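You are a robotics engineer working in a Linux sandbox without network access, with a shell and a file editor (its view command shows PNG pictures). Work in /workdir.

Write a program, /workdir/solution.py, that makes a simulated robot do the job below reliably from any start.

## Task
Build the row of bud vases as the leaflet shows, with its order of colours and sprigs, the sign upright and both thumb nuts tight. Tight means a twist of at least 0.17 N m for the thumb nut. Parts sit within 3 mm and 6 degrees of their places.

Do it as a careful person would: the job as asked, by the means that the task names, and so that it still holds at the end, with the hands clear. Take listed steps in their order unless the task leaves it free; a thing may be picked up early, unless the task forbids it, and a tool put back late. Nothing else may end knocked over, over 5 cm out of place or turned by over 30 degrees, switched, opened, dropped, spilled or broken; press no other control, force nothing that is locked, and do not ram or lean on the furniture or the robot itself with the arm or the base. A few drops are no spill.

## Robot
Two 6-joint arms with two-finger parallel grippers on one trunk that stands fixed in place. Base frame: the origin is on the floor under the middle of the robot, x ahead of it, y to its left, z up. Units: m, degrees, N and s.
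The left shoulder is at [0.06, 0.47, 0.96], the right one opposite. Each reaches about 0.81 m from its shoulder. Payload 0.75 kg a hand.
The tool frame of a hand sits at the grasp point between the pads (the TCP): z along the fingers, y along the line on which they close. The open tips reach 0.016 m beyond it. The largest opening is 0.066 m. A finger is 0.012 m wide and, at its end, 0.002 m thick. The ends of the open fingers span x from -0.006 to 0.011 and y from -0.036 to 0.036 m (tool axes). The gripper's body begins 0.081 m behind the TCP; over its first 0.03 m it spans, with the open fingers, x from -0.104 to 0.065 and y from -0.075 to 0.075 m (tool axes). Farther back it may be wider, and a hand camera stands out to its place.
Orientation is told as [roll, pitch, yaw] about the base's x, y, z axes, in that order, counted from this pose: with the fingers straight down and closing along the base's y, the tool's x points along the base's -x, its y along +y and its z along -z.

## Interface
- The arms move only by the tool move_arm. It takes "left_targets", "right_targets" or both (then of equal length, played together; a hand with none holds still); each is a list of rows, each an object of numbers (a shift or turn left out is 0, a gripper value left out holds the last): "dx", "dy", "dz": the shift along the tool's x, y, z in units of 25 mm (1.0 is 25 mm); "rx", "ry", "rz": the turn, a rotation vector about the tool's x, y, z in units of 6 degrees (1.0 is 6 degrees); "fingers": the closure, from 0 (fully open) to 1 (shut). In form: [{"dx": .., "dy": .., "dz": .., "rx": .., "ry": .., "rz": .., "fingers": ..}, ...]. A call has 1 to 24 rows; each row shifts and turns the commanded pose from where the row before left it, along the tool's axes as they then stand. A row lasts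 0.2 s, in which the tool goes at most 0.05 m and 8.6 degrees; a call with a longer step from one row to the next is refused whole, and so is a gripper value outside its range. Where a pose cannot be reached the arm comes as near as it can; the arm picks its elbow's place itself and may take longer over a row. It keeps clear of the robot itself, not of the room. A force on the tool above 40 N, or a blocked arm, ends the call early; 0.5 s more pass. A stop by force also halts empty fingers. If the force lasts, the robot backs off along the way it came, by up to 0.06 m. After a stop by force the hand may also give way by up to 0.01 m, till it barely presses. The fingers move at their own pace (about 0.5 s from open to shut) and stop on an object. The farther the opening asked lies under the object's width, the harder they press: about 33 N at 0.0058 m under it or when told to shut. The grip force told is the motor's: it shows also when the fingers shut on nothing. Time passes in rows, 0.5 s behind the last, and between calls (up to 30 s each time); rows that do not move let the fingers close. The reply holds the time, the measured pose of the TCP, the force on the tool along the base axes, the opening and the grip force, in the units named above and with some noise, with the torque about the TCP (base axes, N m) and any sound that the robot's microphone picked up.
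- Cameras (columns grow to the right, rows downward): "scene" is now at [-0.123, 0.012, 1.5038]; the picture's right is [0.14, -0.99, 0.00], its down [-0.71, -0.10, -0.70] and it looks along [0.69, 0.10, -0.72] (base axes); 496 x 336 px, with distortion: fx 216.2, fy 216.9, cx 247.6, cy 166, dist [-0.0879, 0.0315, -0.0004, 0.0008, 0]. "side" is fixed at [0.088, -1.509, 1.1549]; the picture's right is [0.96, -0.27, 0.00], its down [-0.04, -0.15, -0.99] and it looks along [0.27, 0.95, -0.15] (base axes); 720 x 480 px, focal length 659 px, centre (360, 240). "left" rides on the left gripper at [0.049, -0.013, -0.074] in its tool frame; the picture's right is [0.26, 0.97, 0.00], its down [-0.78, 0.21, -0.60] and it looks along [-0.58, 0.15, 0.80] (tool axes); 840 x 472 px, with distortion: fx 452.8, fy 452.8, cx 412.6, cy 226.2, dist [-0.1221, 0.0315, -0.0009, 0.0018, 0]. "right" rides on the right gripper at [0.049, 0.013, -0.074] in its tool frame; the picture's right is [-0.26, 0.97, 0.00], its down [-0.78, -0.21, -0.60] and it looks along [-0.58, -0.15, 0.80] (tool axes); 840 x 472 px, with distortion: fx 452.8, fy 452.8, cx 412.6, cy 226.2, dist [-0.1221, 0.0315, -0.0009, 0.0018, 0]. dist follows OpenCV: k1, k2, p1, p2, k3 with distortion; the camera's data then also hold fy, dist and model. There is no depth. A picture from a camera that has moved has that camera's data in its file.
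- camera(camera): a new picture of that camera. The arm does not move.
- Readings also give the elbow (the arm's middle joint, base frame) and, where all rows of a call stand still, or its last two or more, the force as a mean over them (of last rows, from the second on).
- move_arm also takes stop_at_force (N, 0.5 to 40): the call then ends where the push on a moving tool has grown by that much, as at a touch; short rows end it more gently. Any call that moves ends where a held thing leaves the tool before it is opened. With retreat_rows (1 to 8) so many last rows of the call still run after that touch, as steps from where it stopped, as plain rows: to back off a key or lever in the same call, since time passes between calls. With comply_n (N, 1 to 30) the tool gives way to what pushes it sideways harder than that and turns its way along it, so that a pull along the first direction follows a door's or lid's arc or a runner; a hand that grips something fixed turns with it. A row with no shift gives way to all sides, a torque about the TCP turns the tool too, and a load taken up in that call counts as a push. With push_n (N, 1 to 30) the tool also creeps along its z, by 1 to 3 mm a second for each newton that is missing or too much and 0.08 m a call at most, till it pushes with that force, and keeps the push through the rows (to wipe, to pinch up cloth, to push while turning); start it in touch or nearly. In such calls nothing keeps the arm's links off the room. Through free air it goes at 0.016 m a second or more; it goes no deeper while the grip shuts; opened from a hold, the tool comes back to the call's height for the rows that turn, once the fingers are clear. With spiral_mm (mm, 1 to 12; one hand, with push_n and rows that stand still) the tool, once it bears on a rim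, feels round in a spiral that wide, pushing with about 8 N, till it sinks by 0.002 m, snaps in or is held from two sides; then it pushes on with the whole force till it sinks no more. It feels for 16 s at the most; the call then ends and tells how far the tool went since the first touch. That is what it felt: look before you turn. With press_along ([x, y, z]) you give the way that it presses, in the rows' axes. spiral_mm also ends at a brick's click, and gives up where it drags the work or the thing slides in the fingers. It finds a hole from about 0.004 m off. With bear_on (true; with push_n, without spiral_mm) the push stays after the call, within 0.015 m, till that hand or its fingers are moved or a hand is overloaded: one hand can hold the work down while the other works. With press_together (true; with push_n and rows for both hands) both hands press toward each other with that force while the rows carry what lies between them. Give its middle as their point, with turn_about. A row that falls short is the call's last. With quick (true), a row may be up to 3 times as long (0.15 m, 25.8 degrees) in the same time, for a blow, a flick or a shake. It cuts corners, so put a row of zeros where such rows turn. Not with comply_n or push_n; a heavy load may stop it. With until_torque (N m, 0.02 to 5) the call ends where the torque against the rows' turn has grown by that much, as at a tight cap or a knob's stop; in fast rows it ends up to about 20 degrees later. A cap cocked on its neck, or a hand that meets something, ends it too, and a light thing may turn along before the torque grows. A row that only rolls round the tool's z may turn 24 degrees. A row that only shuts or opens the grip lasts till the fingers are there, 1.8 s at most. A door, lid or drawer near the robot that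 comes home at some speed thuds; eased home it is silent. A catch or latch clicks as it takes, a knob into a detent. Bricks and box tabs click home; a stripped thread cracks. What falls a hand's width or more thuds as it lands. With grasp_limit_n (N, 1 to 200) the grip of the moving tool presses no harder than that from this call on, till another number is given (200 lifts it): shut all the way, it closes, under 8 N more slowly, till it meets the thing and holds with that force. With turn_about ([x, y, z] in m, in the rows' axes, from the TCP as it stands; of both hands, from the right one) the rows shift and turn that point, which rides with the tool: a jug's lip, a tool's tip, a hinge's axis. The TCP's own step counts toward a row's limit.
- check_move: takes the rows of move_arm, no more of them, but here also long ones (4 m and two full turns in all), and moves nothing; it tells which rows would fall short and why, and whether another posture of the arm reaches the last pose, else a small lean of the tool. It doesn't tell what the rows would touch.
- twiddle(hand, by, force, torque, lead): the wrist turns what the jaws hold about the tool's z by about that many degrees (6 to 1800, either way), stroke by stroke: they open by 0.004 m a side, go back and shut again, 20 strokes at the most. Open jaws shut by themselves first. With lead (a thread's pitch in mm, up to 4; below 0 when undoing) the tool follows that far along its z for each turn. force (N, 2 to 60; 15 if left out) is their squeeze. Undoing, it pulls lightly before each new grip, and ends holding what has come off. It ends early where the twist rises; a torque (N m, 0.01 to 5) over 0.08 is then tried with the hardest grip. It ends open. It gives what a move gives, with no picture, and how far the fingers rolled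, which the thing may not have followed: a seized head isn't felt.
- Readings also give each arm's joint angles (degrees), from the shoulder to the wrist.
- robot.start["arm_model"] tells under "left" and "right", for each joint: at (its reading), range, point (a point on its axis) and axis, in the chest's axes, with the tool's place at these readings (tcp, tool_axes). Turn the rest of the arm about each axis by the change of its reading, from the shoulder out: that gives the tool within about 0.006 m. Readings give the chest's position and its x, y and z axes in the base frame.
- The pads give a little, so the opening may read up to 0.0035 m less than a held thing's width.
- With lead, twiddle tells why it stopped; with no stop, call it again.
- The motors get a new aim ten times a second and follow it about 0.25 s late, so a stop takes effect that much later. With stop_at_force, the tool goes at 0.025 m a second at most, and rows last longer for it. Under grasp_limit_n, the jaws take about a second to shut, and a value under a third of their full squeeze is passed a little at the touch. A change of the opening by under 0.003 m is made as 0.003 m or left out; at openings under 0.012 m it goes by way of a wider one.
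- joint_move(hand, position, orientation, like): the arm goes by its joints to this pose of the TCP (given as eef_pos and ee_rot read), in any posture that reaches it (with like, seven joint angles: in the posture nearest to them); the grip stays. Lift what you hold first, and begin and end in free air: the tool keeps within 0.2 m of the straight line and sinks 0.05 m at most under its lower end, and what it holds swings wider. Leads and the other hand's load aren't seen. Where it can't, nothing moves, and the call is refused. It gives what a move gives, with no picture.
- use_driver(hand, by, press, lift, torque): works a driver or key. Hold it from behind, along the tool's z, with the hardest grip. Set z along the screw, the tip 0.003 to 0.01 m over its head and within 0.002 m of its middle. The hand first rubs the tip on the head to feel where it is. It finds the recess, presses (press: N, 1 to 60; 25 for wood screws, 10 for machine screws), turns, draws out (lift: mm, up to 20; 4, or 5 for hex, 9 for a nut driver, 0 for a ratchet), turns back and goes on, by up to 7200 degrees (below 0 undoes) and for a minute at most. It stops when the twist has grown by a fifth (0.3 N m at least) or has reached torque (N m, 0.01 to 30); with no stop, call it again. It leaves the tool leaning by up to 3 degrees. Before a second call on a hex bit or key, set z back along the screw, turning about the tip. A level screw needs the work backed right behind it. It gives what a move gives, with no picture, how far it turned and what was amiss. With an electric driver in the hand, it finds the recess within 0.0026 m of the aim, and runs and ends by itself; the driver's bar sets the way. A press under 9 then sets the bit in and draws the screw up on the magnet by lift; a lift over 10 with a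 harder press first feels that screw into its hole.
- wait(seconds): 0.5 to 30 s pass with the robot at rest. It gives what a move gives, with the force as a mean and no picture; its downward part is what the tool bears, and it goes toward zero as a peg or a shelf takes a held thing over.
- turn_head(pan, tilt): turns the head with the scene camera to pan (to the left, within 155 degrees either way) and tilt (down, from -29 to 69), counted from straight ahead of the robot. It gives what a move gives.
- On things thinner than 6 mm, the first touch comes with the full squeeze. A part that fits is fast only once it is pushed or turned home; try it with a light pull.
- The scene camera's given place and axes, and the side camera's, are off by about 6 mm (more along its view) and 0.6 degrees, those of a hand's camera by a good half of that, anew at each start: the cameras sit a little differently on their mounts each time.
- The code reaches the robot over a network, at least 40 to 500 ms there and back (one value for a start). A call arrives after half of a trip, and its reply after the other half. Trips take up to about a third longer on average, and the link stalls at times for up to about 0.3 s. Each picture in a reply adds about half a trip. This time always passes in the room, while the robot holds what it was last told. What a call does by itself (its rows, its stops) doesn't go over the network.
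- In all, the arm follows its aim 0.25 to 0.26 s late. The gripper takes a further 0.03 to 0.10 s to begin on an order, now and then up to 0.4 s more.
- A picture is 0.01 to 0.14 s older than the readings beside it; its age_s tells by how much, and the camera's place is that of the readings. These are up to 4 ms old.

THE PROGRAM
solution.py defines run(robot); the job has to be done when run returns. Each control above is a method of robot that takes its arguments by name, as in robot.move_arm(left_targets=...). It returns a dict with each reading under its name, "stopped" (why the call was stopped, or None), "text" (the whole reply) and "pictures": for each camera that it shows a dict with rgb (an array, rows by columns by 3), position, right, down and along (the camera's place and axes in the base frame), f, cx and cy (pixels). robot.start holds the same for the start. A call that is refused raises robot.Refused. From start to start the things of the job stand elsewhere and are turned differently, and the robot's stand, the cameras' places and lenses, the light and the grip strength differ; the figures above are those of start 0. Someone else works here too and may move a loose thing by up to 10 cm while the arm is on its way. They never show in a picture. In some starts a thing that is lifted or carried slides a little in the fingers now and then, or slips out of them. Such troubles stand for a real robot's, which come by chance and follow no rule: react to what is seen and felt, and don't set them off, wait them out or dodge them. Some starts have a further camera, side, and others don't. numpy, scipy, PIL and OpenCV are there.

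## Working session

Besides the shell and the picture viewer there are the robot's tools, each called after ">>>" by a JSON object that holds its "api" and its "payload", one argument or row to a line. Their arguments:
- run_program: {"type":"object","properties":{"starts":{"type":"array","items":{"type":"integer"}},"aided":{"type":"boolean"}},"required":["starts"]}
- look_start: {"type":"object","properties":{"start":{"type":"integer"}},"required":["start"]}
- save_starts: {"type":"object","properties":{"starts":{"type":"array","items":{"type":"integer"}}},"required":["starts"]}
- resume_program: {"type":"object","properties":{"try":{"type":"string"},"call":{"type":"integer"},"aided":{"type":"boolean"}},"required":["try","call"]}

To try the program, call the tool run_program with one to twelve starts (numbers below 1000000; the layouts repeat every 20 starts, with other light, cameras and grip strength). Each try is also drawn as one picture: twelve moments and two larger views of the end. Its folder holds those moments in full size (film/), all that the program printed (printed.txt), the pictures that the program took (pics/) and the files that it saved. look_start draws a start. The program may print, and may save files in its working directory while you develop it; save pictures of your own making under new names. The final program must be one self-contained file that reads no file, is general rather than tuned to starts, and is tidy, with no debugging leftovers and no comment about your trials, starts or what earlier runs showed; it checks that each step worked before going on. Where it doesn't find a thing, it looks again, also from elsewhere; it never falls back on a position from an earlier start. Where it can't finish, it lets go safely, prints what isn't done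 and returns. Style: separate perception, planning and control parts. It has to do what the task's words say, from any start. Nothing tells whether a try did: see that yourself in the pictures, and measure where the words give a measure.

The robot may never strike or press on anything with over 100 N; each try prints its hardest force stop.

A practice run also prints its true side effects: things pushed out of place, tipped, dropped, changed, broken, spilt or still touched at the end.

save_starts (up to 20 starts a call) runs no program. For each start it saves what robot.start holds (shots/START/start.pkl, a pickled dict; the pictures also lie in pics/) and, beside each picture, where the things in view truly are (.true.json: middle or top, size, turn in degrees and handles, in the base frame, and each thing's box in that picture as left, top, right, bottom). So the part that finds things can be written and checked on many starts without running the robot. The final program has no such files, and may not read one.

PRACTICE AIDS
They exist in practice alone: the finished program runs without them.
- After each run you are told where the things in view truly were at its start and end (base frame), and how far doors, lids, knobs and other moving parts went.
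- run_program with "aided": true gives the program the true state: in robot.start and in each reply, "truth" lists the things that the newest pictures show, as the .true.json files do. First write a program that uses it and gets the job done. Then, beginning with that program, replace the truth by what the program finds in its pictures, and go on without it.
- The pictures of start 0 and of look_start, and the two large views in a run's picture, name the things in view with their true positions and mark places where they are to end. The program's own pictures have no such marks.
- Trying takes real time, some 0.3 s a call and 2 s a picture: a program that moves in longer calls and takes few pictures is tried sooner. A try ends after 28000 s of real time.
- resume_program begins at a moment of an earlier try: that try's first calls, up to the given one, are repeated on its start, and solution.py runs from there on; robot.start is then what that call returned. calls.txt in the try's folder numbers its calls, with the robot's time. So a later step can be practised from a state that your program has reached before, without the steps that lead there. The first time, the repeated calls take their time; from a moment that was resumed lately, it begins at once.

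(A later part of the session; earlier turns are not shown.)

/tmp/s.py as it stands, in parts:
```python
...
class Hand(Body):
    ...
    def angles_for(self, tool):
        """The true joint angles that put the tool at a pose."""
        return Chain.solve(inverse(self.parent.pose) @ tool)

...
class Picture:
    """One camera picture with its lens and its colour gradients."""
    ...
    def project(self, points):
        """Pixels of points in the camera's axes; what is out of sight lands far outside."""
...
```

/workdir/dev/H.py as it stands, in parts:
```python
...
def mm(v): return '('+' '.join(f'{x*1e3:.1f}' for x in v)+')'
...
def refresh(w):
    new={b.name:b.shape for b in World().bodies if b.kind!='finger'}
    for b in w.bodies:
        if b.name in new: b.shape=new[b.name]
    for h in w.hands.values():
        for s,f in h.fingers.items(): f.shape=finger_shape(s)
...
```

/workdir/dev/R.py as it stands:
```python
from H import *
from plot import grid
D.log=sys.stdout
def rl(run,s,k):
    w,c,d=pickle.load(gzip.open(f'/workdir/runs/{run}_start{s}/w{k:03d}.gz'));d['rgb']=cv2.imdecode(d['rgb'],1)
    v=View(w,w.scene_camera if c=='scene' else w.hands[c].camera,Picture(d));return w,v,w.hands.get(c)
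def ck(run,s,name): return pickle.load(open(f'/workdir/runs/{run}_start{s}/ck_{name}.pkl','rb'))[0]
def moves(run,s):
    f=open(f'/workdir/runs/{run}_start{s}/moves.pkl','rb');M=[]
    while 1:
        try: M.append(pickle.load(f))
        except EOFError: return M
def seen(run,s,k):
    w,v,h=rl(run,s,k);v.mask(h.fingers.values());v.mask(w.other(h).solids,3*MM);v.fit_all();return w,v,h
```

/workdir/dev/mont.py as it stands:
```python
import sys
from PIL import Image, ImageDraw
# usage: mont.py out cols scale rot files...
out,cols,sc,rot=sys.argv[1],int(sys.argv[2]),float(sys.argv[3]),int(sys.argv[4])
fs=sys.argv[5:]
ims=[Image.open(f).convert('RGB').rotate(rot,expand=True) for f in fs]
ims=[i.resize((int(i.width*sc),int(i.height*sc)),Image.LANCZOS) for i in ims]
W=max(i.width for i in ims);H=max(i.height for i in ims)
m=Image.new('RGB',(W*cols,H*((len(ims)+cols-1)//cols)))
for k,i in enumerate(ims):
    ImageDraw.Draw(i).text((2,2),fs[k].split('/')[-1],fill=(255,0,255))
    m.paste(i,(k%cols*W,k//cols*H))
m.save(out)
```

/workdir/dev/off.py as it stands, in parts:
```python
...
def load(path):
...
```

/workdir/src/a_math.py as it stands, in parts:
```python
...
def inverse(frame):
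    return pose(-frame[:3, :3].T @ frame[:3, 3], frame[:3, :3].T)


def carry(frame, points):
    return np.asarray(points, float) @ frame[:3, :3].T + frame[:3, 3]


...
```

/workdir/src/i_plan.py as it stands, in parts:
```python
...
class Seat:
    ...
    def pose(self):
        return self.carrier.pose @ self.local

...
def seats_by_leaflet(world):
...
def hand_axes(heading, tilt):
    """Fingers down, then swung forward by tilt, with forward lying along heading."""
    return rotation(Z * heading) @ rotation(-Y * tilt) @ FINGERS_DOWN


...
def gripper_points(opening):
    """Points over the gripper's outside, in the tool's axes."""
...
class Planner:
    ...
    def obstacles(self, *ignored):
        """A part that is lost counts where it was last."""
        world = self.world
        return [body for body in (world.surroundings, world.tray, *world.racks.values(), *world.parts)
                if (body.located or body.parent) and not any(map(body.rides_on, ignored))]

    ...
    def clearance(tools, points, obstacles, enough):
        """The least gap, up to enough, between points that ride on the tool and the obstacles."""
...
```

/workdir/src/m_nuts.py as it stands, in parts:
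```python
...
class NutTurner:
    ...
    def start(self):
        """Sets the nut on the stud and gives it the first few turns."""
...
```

```bash
cd /workdir; python3 - <<'E'
import pickle
s=pickle.load(open('/workdir/shots/0/start.pkl','rb'))
m=s['arm_model']['left']
for k in ('at','range','axis'): print(k,m[k])
print(s['left_joint angles'])
E
cd dev; cat > u8.py <<'E'
from R import *
j=ck('024',11,'s12');w=j.world
for side,h in w.hands.items():
    print(side,np.round(h.readings/DEG,1),j.scout.link.readings[f'{side}_joint angles'],np.round(h.errors[:6]/DEG,1))
for run,s in [('022',k) for k in range(4,10)]+[('024',k) for k in range(10,19)]:
    try: j=ck(run,s,'s13')
    except: print('no',run,s);continue
    w=j.world;refresh(w);p=Planner(w);seat=seats_by_leaflet(w)[w.rail]
    h=w.hands['left'];pts=gripper_points(.054);obs=p.obstacles(w.rail)
    print(run,s,mm(w.rail.position-h.parent.position),np.round(h.errors[:3]/DEG,1))
    for y in (54,70,86):
        out=[]
        for tilt in (20,25,30,35,40,45,50):
            tool=pose(np.array((0,y,8))*MM,hand_axes(270*DEG,tilt*DEG))@pose(-PAD)
            a=w.rail.pose@tool;b=seat.pose@tool
            qa,qb=[(h.angles_for(t)-h.errors[:6])/DEG for t in (a,b)]
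            out.append(f"{tilt}: s{qa[1]:.0f} e{qa[2]:.0f} p{qa[4]:.0f}/{qb[4]:.0f} {p.clearance([a],pts,obs,.012)*1e3:.0f}/{p.clearance([b],pts,obs,.012)*1e3:.0f}")
        print('   ',y,' | '.join(out))
E
python3 u8.py
```

```text
at [53.34, 23.55, 0.0, 67.24, 0.02, 90.5, 53.02]
range [[-175.0, 175.0], [-104.0, 70.0], [0.0, 0.0], [2.0, 178.0], [-175.0, 175.0], [-105.0, 126.0], [-175.0, 175.0]]
axis [[0.0, 0.0, -1.0], [0.8022, 0.5971, 0.0], [0.0, 0.0, 0.0], [0.8022, 0.5971, 0.0], [-0.597, 0.8021, 0.0138], [0.8022, 0.5971, -0.0004], [0.0138, -0.0179, 0.9997]]
[53.3, 23.6, 0.0, 67.2, 0.0, 90.5, 53.0]
left [-54.2  49.2  51.4   5.9  75.   36.1] [54.2, 49.3, 0.0, 51.3, -5.9, 75.1, -36.1] [ 0.9  0.3 -0.  -2.4  1.  -0.1]
right [ 59.1   8.1 109.8  -5.9  38.2   8.2] [59.1, 8.1, 0.0, 110.0, -6.3, 38.0, 8.4] [-0.8  0.1  0.2  2.7 -1.  -1.7]
022 4 (537.6 -456.7 -209.6) [ 1.3 -0.1 -0.5]
    54 20: s79 e12 p80/60 0/12 | 25: s80 e12 p77/55 -0/12 | 30: s81 e12 p75/52 -0/12 | 35: s82 e12 p73/49 -0/12 | 40: s79 e20 p68/47 -1/10 | 45: s76 e28 p64/46 -1/11 | 50: s75 e33 p62/47 -1/9
    70 20: s79 e12 p80/58 0/12 | 25: s80 e12 p78/54 -0/12 | 30: s81 e12 p76/51 -0/12 | 35: s76 e22 p69/49 -0/12 | 40: s73 e31 p65/47 -1/12 | 45: s72 e35 p62/47 -1/8 | 50: s72 e39 p61/48 -1/5
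    86 20: s79 e12 p81/57 0/12 | 25: s80 e12 p78/54 -0/12 | 30: s75 e23 p71/51 -0/12 | 35: s72 e32 p66/49 -0/12 | 40: s70 e37 p63/47 -1/11 | 45: s70 e41 p61/47 -1/8 | 50: s70 e43 p61/49 -1/9
022 5 (529.6 -442.3 -210.8) [-0.6  0.1 -0. ]
    54 20: s79 e11 p77/55 0/12 | 25: s80 e11 p75/50 -0/12 | 30: s74 e24 p66/47 -0/12 | 35: s71 e33 p61/44 -0/12 | 40: s69 e38 p58/43 -0/10 | 45: s69 e42 p56/43 -1/11 | 50: s69 e45 p55/44 -0/9
    70 20: s79 e11 p77/54 0/12 | 25: s73 e24 p69/50 -0/12 | 30: s69 e34 p63/47 -0/12 | 35: s68 e39 p59/44 -0/12 | 40: s67 e43 p57/43 -0/12 | 45: s66 e46 p56/43 -1/8 | 50: s67 e48 p55/44 -0/5
    86 20: s73 e24 p72/53 0/12 | 25: s69 e34 p65/49 -0/12 | 30: s66 e40 p61/46 -0/12 | 35: s65 e44 p58/44 -0/12 | 40: s65 e48 p56/44 -0/12 | 45: s65 e50 p55/44 -1/8 | 50: s65 e52 p56/45 -1/9
022 6 (534.8 -446.7 -211.4) [-1.   0.1 -0.1]
    54 20: s79 e11 p80/59 0/12 | 25: s80 e11 p77/55 -0/12 | 30: s80 e11 p75/51 -0/12 | 35: s75 e23 p68/49 -0/12 | 40: s73 e31 p63/47 -0/10 | 45: s71 e36 p61/47 -1/11 | 50: s71 e39 p60/47 -0/9
    70 20: s79 e11 p80/58 0/12 | 25: s80 e11 p78/54 -0/12 | 30: s74 e24 p70/51 -0/12 | 35: s71 e33 p65/48 -0/12 | 40: s69 e38 p62/47 -0/12 | 45: s69 e41 p60/47 -1/8 | 50: s69 e44 p60/48 -0/5
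    86 20: s79 e11 p81/57 0/12 | 25: s73 e25 p72/53 -0/12 | 30: s70 e33 p67/50 -0/12 | 35: s68 e39 p63/48 -0/12 | 40: s67 e43 p61/48 -0/12 | 45: s67 e45 p60/48 -1/8 | 50: s67 e47 p60/49 -1/8
022 7 (529.3 -449.9 -210.7) [ 0.7 -0.3 -0.2]
    54 20: s79 e11 p77/55 0/12 | 25: s80 e11 p74/51 -0/12 | 30: s78 e16 p70/47 -0/12 | 35: s73 e30 p62/44 -0/12 | 40: s71 e36 p58/43 -1/10 | 45: s70 e40 p56/43 -1/11 | 50: s70 e43 p55/43 -1/9
    70 20: s79 e11 p77/54 0/12 | 25: s77 e16 p73/50 -0/12 | 30: s71 e30 p64/47 -0/12 | 35: s69 e37 p60/44 -0/12 | 40: s68 e41 p57/43 -1/12 | 45: s68 e45 p56/43 -1/9 | 50: s68 e47 p55/44 -1/5
    86 20: s78 e14 p77/53 0/12 | 25: s71 e30 p67/49 -0/12 | 30: s68 e37 p62/46 -0/12 | 35: s66 e42 p58/44 -0/12 | 40: s66 e46 p56/44 -1/12 | 45: s66 e49 p55/44 -1/8 | 50: s66 e50 p55/45 -1/8
022 8 (532.5 -451.4 -197.0) [-0.1  0.4 -0.4]
    54 20: s78 e12 p82/61 12/12 | 25: s78 e12 p80/57 12/12 | 30: s79 e12 p77/53 12/12 | 35: s74 e24 p70/50 12/12 | 40: s71 e32 p65/49 12/10 | 45: s70 e37 p62/48 12/11 | 50: s69 e41 p61/49 12/9
    70 20: s78 e12 p82/60 12/12 | 25: s78 e12 p80/56 12/12 | 30: s73 e25 p72/53 12/12 | 35: s69 e33 p67/50 12/12 | 40: s68 e39 p63/49 12/12 | 45: s67 e42 p62/49 12/9 | 50: s67 e45 p61/49 12/5
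    86 20: s78 e12 p83/59 9/12 | 25: s72 e25 p75/55 9/12 | 30: s68 e34 p69/52 10/12 | 35: s66 e39 p65/50 9/12 | 40: s65 e43 p62/49 8/11 | 45: s65 e47 p61/49 7/8 | 50: s65 e49 p61/50 6/8
022 9 (526.6 -441.7 -198.2) [-1.1 -0.2 -0. ]
    54 20: s78 e11 p79/57 12/12 | 25: s78 e11 p77/52 12/12 | 30: s70 e29 p66/49 12/12 | 35: s68 e37 p62/46 12/12 | 40: s66 e41 p59/45 12/10 | 45: s66 e45 p57/45 12/10 | 50: s66 e48 p56/45 12/9
    70 20: s78 e11 p80/55 12/12 | 25: s70 e29 p69/52 12/12 | 30: s67 e37 p64/48 12/12 | 35: s65 e42 p60/46 12/12 | 40: s64 e46 p58/45 12/12 | 45: s64 e49 p57/45 12/8 | 50: s64 e51 p56/46 12/5
    86 20: s69 e28 p72/54 9/12 | 25: s66 e37 p66/51 9/12 | 30: s64 e42 p62/48 10/12 | 35: s63 e47 p59/46 9/12 | 40: s62 e50 p57/46 8/12 | 45: s62 e52 p57/46 7/8 | 50: s63 e54 p57/47 6/9
024 10 (530.5 -448.8 -199.9) [-0.6  0.2 -0.1]
    54 20: s78 e11 p82/60 12/12 | 25: s78 e11 p79/56 12/12 | 30: s79 e11 p77/52 12/12 | 35: s72 e28 p67/49 12/12 | 40: s70 e35 p63/48 12/10 | 45: s69 e39 p61/47 12/10 | 50: s68 e42 p60/48 12/9
    70 20: s78 e11 p82/59 12/12 | 25: s78 e11 p79/55 12/12 | 30: s71 e29 p69/52 12/12 | 35: s68 e36 p65/49 12/12 | 40: s67 e41 p62/48 12/12 | 45: s66 e44 p60/48 12/9 | 50: s66 e47 p60/49 12/5
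    86 20: s78 e11 p82/58 9/12 | 25: s70 e29 p72/54 10/12 | 30: s67 e36 p67/51 10/12 | 35: s65 e41 p63/49 9/11 | 40: s65 e45 p61/48 8/11 | 45: s64 e48 p60/49 7/8 | 50: s65 e50 p60/50 6/9
024 11 (517.8 -446.1 -197.0) [ 0.9  0.3 -0.1]
    54 20: s78 e11 p79/56 12/12 | 25: s71 e26 p70/51 12/12 | 30: s67 e35 p64/48 12/12 | 35: s65 e41 p59/45 12/12 | 40: s64 e46 p57/44 12/10 | 45: s64 e49 p55/43 12/10 | 50: s64 e51 p55/44 12/9
    70 20: s71 e25 p73/54 12/12 | 25: s67 e35 p66/51 12/12 | 30: s64 e41 p61/47 12/12 | 35: s63 e46 p58/45 12/12 | 40: s62 e50 p56/44 12/12 | 45: s62 e53 p55/44 12/9 | 50: s63 e55 p55/45 12/5
    86 20: s66 e34 p69/54 9/12 | 25: s64 e41 p64/50 10/12 | 30: s62 e46 p60/47 10/12 | 35: s61 e50 p57/45 9/12 | 40: s61 e53 p56/44 8/12 | 45: s61 e56 p55/45 7/8 | 50: s61 e58 p55/46 6/9
024 12 (518.7 -445.9 -197.5) [-0.1  0.1  0. ]
    54 20: s78 e11 p81/57 12/12 | 25: s72 e24 p73/53 12/12 | 30: s68 e34 p66/50 12/12 | 35: s66 e40 p62/47 12/12 | 40: s65 e44 p59/46 12/10 | 45: s65 e48 p57/46 12/10 | 50: s65 e50 p57/46 12/9
    70 20: s72 e22 p76/56 12/12 | 25: s68 e34 p69/52 12/12 | 30: s65 e40 p64/49 12/12 | 35: s64 e45 p60/47 12/12 | 40: s63 e49 p58/46 12/12 | 45: s63 e51 p57/46 12/9 | 50: s63 e54 p57/47 12/5
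    86 20: s67 e33 p71/55 9/12 | 25: s64 e40 p66/52 9/12 | 30: s63 e45 p62/49 10/12 | 35: s62 e49 p59/47 9/12 | 40: s61 e52 p58/47 8/12 | 45: s61 e55 p57/47 7/8 | 50: s62 e57 p57/48 6/9
024 13 (520.4 -446.8 -197.5) [ 0.7 -0.2  0.1]
    54 20: s78 e11 p78/55 12/12 | 25: s73 e22 p70/50 12/12 | 30: s69 e33 p63/47 12/12 | 35: s66 e39 p59/44 12/12 | 40: s65 e44 p56/43 12/10 | 45: s65 e47 p54/42 12/11 | 50: s65 e50 p54/43 12/9
    70 20: s73 e20 p74/53 12/12 | 25: s68 e33 p66/49 12/12 | 30: s65 e39 p61/46 12/12 | 35: s64 e44 p57/44 12/12 | 40: s63 e48 p55/43 12/12 | 45: s63 e51 p54/43 12/8 | 50: s63 e53 p54/44 12/5
    86 20: s68 e32 p69/52 9/12 | 25: s65 e39 p63/49 9/12 | 30: s63 e45 p59/46 10/12 | 35: s62 e49 p56/44 9/12 | 40: s61 e52 p55/43 8/12 | 45: s61 e55 p54/43 7/8 | 50: s62 e56 p54/45 6/9
024 14 (526.6 -448.4 -197.1) [-0.4  0.1 -0.2]
    54 20: s78 e11 p80/58 12/12 | 25: s78 e11 p78/54 12/12 | 30: s73 e24 p70/50 12/12 | 35: s69 e33 p64/48 12/12 | 40: s68 e39 p61/46 12/10 | 45: s67 e43 p59/46 12/11 | 50: s67 e45 p58/46 12/9
    70 20: s78 e11 p81/57 12/12 | 25: s72 e24 p73/53 12/12 | 30: s68 e33 p66/50 12/12 | 35: s66 e39 p62/48 12/12 | 40: s65 e44 p60/46 12/12 | 45: s65 e47 p58/46 12/8 | 50: s65 e49 p58/47 12/5
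    86 20: s72 e23 p76/56 9/12 | 25: s68 e33 p69/52 9/12 | 30: s65 e40 p64/49 10/12 | 35: s64 e44 p61/48 9/12 | 40: s63 e48 p59/47 8/12 | 45: s63 e51 p58/47 7/8 | 50: s63 e53 p58/48 6/9
024 15 (522.0 -448.4 -198.1) [-0.7  0.4  0.3]
    54 20: s78 e11 p80/57 12/12 | 25: s79 e11 p77/53 12/12 | 30: s71 e29 p67/50 12/12 | 35: s68 e36 p62/47 12/12 | 40: s66 e41 p59/45 12/10 | 45: s66 e45 p57/45 12/11 | 50: s66 e47 p57/46 12/9
    70 20: s78 e11 p80/56 12/12 | 25: s70 e29 p70/52 12/12 | 30: s67 e36 p64/49 12/12 | 35: s65 e42 p61/47 12/12 | 40: s64 e46 p58/46 12/12 | 45: s64 e49 p57/46 12/9 | 50: s64 e51 p57/47 12/5
    86 20: s70 e28 p73/55 9/12 | 25: s66 e36 p67/52 9/12 | 30: s64 e42 p63/49 10/12 | 35: s63 e46 p60/47 9/12 | 40: s62 e50 p58/46 8/12 | 45: s62 e52 p57/46 7/8 | 50: s63 e54 p57/48 6/9
024 16 (515.5 -454.8 -196.4) [ 1.2 -0.5 -0.1]
    54 20: s78 e11 p79/56 12/12 | 25: s76 e16 p74/52 12/12 | 30: s70 e31 p65/48 12/12 | 35: s67 e38 p61/45 12/12 | 40: s66 e43 p58/44 12/10 | 45: s65 e46 p56/43 12/11 | 50: s65 e49 p55/44 12/9
    70 20: s78 e11 p79/55 12/12 | 25: s69 e31 p68/51 12/12 | 30: s66 e38 p63/48 12/12 | 35: s65 e43 p59/45 12/12 | 40: s64 e47 p57/44 12/12 | 45: s63 e50 p55/44 12/9 | 50: s64 e52 p55/45 12/5
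    86 20: s69 e30 p71/54 9/12 | 25: s65 e38 p65/50 9/12 | 30: s63 e44 p61/47 10/12 | 35: s62 e48 p58/45 9/12 | 40: s62 e51 p56/44 8/11 | 45: s62 e54 p55/45 7/8 | 50: s62 e56 p55/46 6/9
024 17 (501.7 -450.4 -200.0) [1.3 0.4 0.3]
    54 20: s68 e31 p67/51 12/12 | 25: s65 e39 p60/46 12/12 | 30: s62 e45 p56/43 12/12 | 35: s61 e50 p52/40 12/12 | 40: s60 e54 p50/39 12/10 | 45: s60 e57 p49/38 12/10 | 50: s61 e59 p49/39 12/9
    70 20: s64 e39 p63/50 12/12 | 25: s62 e45 p58/46 12/12 | 30: s60 e50 p54/42 12/12 | 35: s59 e54 p51/40 12/12 | 40: s59 e57 p49/39 12/12 | 45: s59 e60 p49/39 12/9 | 50: s59 e62 p49/40 12/5
    86 20: s61 e45 p61/49 9/12 | 25: s59 e50 p56/45 9/12 | 30: s58 e54 p53/42 10/12 | 35: s57 e58 p50/40 9/12 | 40: s57 e61 p49/39 8/12 | 45: s57 e63 p49/40 7/8 | 50: s58 e65 p49/41 6/8
024 18 (523.2 -453.4 -198.4) [-1.1 -0.   0.4]
    54 20: s78 e11 p81/59 12/12 | 25: s79 e11 p78/55 12/12 | 30: s74 e22 p71/51 12/12 | 35: s70 e31 p65/48 12/12 | 40: s68 e37 p62/47 12/10 | 45: s68 e41 p60/47 12/11 | 50: s68 e44 p59/47 12/9
    70 20: s78 e11 p81/58 12/12 | 25: s74 e21 p74/54 12/12 | 30: s69 e32 p67/51 12/12 | 35: s67 e38 p63/48 12/12 | 40: s66 e42 p61/47 12/12 | 45: s66 e46 p59/47 12/8 | 50: s66 e48 p59/48 12/5
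    86 20: s74 e20 p77/57 9/12 | 25: s68 e32 p70/53 9/12 | 30: s66 e38 p65/50 10/12 | 35: s64 e43 p62/48 9/12 | 40: s64 e47 p60/48 8/12 | 45: s64 e49 p59/48 7/8 | 50: s64 e51 p59/49 6/9
```

```bash
cd /workdir; python3 - <<'E'
import json,glob,collections
names=collections.defaultdict(list)
for s in range(20):
    for f in glob.glob(f'shots/{s}/pics/*scene*.true.json'):
        t=json.load(open(f))
        t=t if isinstance(t,list) else t.get('things',t)
        for o in t: names[o['name']].append((s,o))
for n,v in names.items():
    if any(k in n for k in ('vase','post','plant','flower')): continue
    print(n,len(v),{k:x for k,x in v[0][1].items() if k not in('name','box')})
E
python3 dev/mont.py dev/m.png 3 1.2 0 $(for s in 1 4 7 11 14 17; do ls shots/$s/pics/*scene.png; done)
```

```text
neck rail 20 {'centre': [0.587, 0.022, 0.768], 'size': [0.39, 0.038, 0.01], 'yaw': -90.0, 'tilt': 0, 'foot_top_z': [0.763, 0.773]}
```

View /workdir/dev/m.png

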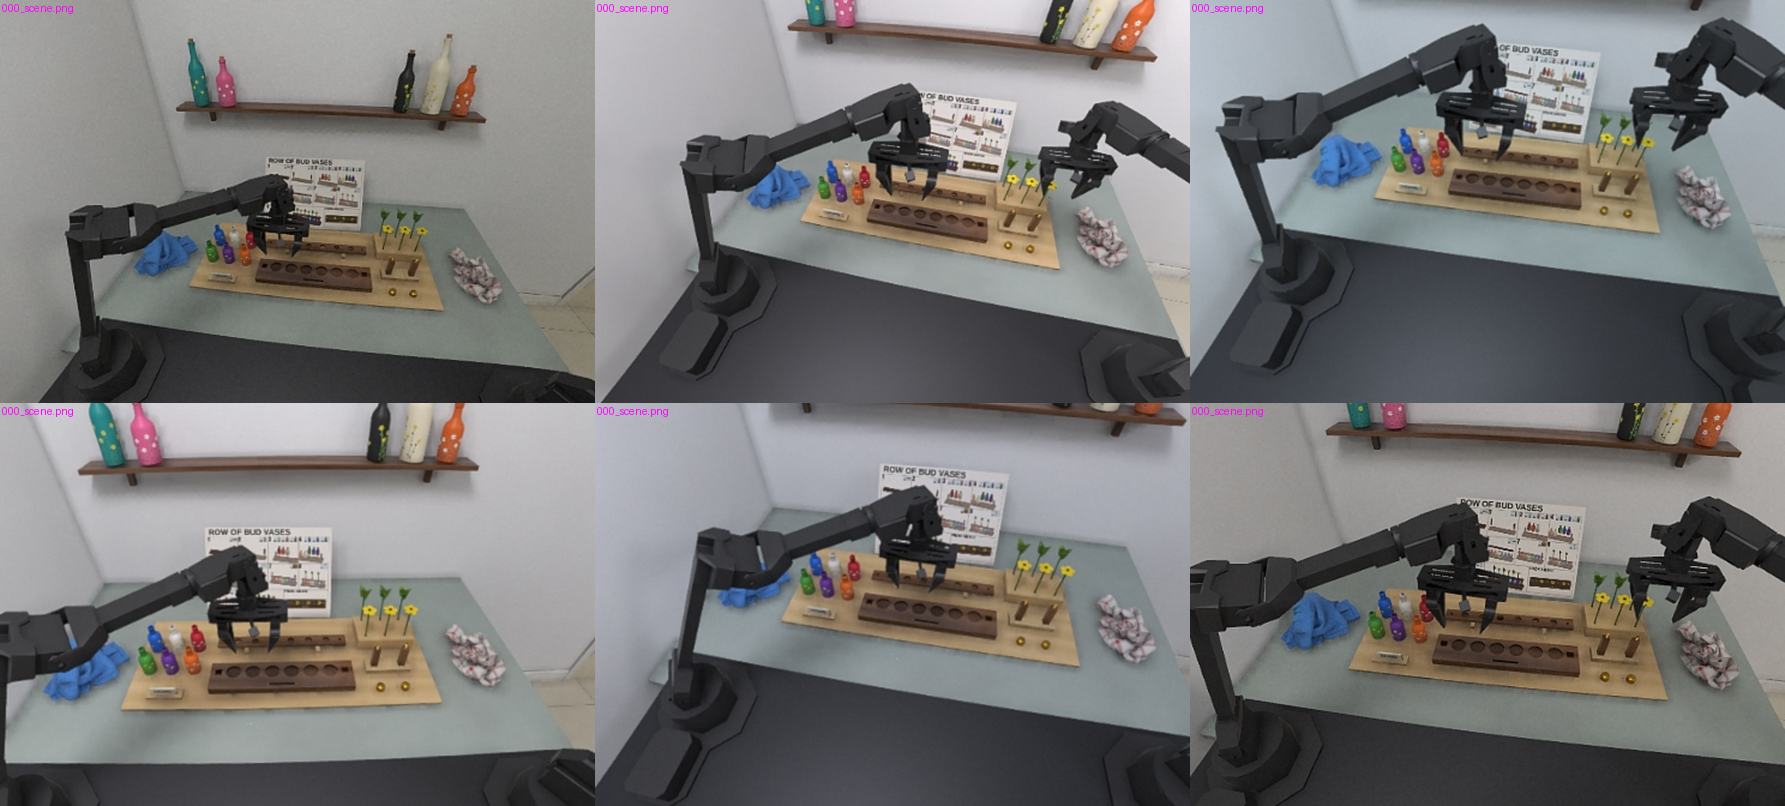

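```bash
cd /workdir
cd dev; cat > u9.py <<'E'
from R import *
s=pickle.load(open('/workdir/shots/0/start.pkl','rb'))
ims=[]
for cam in ('side','scene'):
    p=Picture(s['pictures'][cam]);sc=2 if cam=='side' else 2.857
    im=cv2.resize(p.rgb[...,::-1],None,fx=sc,fy=sc)
    def L(a,b,c):
        u=p.project(carry(inverse(p.told_pose),np.linspace(a,b,20)))*sc
        cv2.polylines(im,[u.astype(np.int32)],False,c,1,cv2.LINE_AA)
    for x in (.15,.2,.25): L((x,-.7,.743),(x,.7,.743),(0,0,255))
    for x in (.15,.2): L((x,-.6,.833),(x,.6,.833),(0,255,0))
    for y in (-.22,.26): L((.707,y,.743),(.787,y,1.05),(255,0,0))
    ims.append(im[:960])
cv2.imwrite('m.png',cv2.resize(np.hstack(ims),None,fx=.66,fy=.66,interpolation=cv2.INTER_AREA))
E
python3 u9.py
```

```text
(no output)
```

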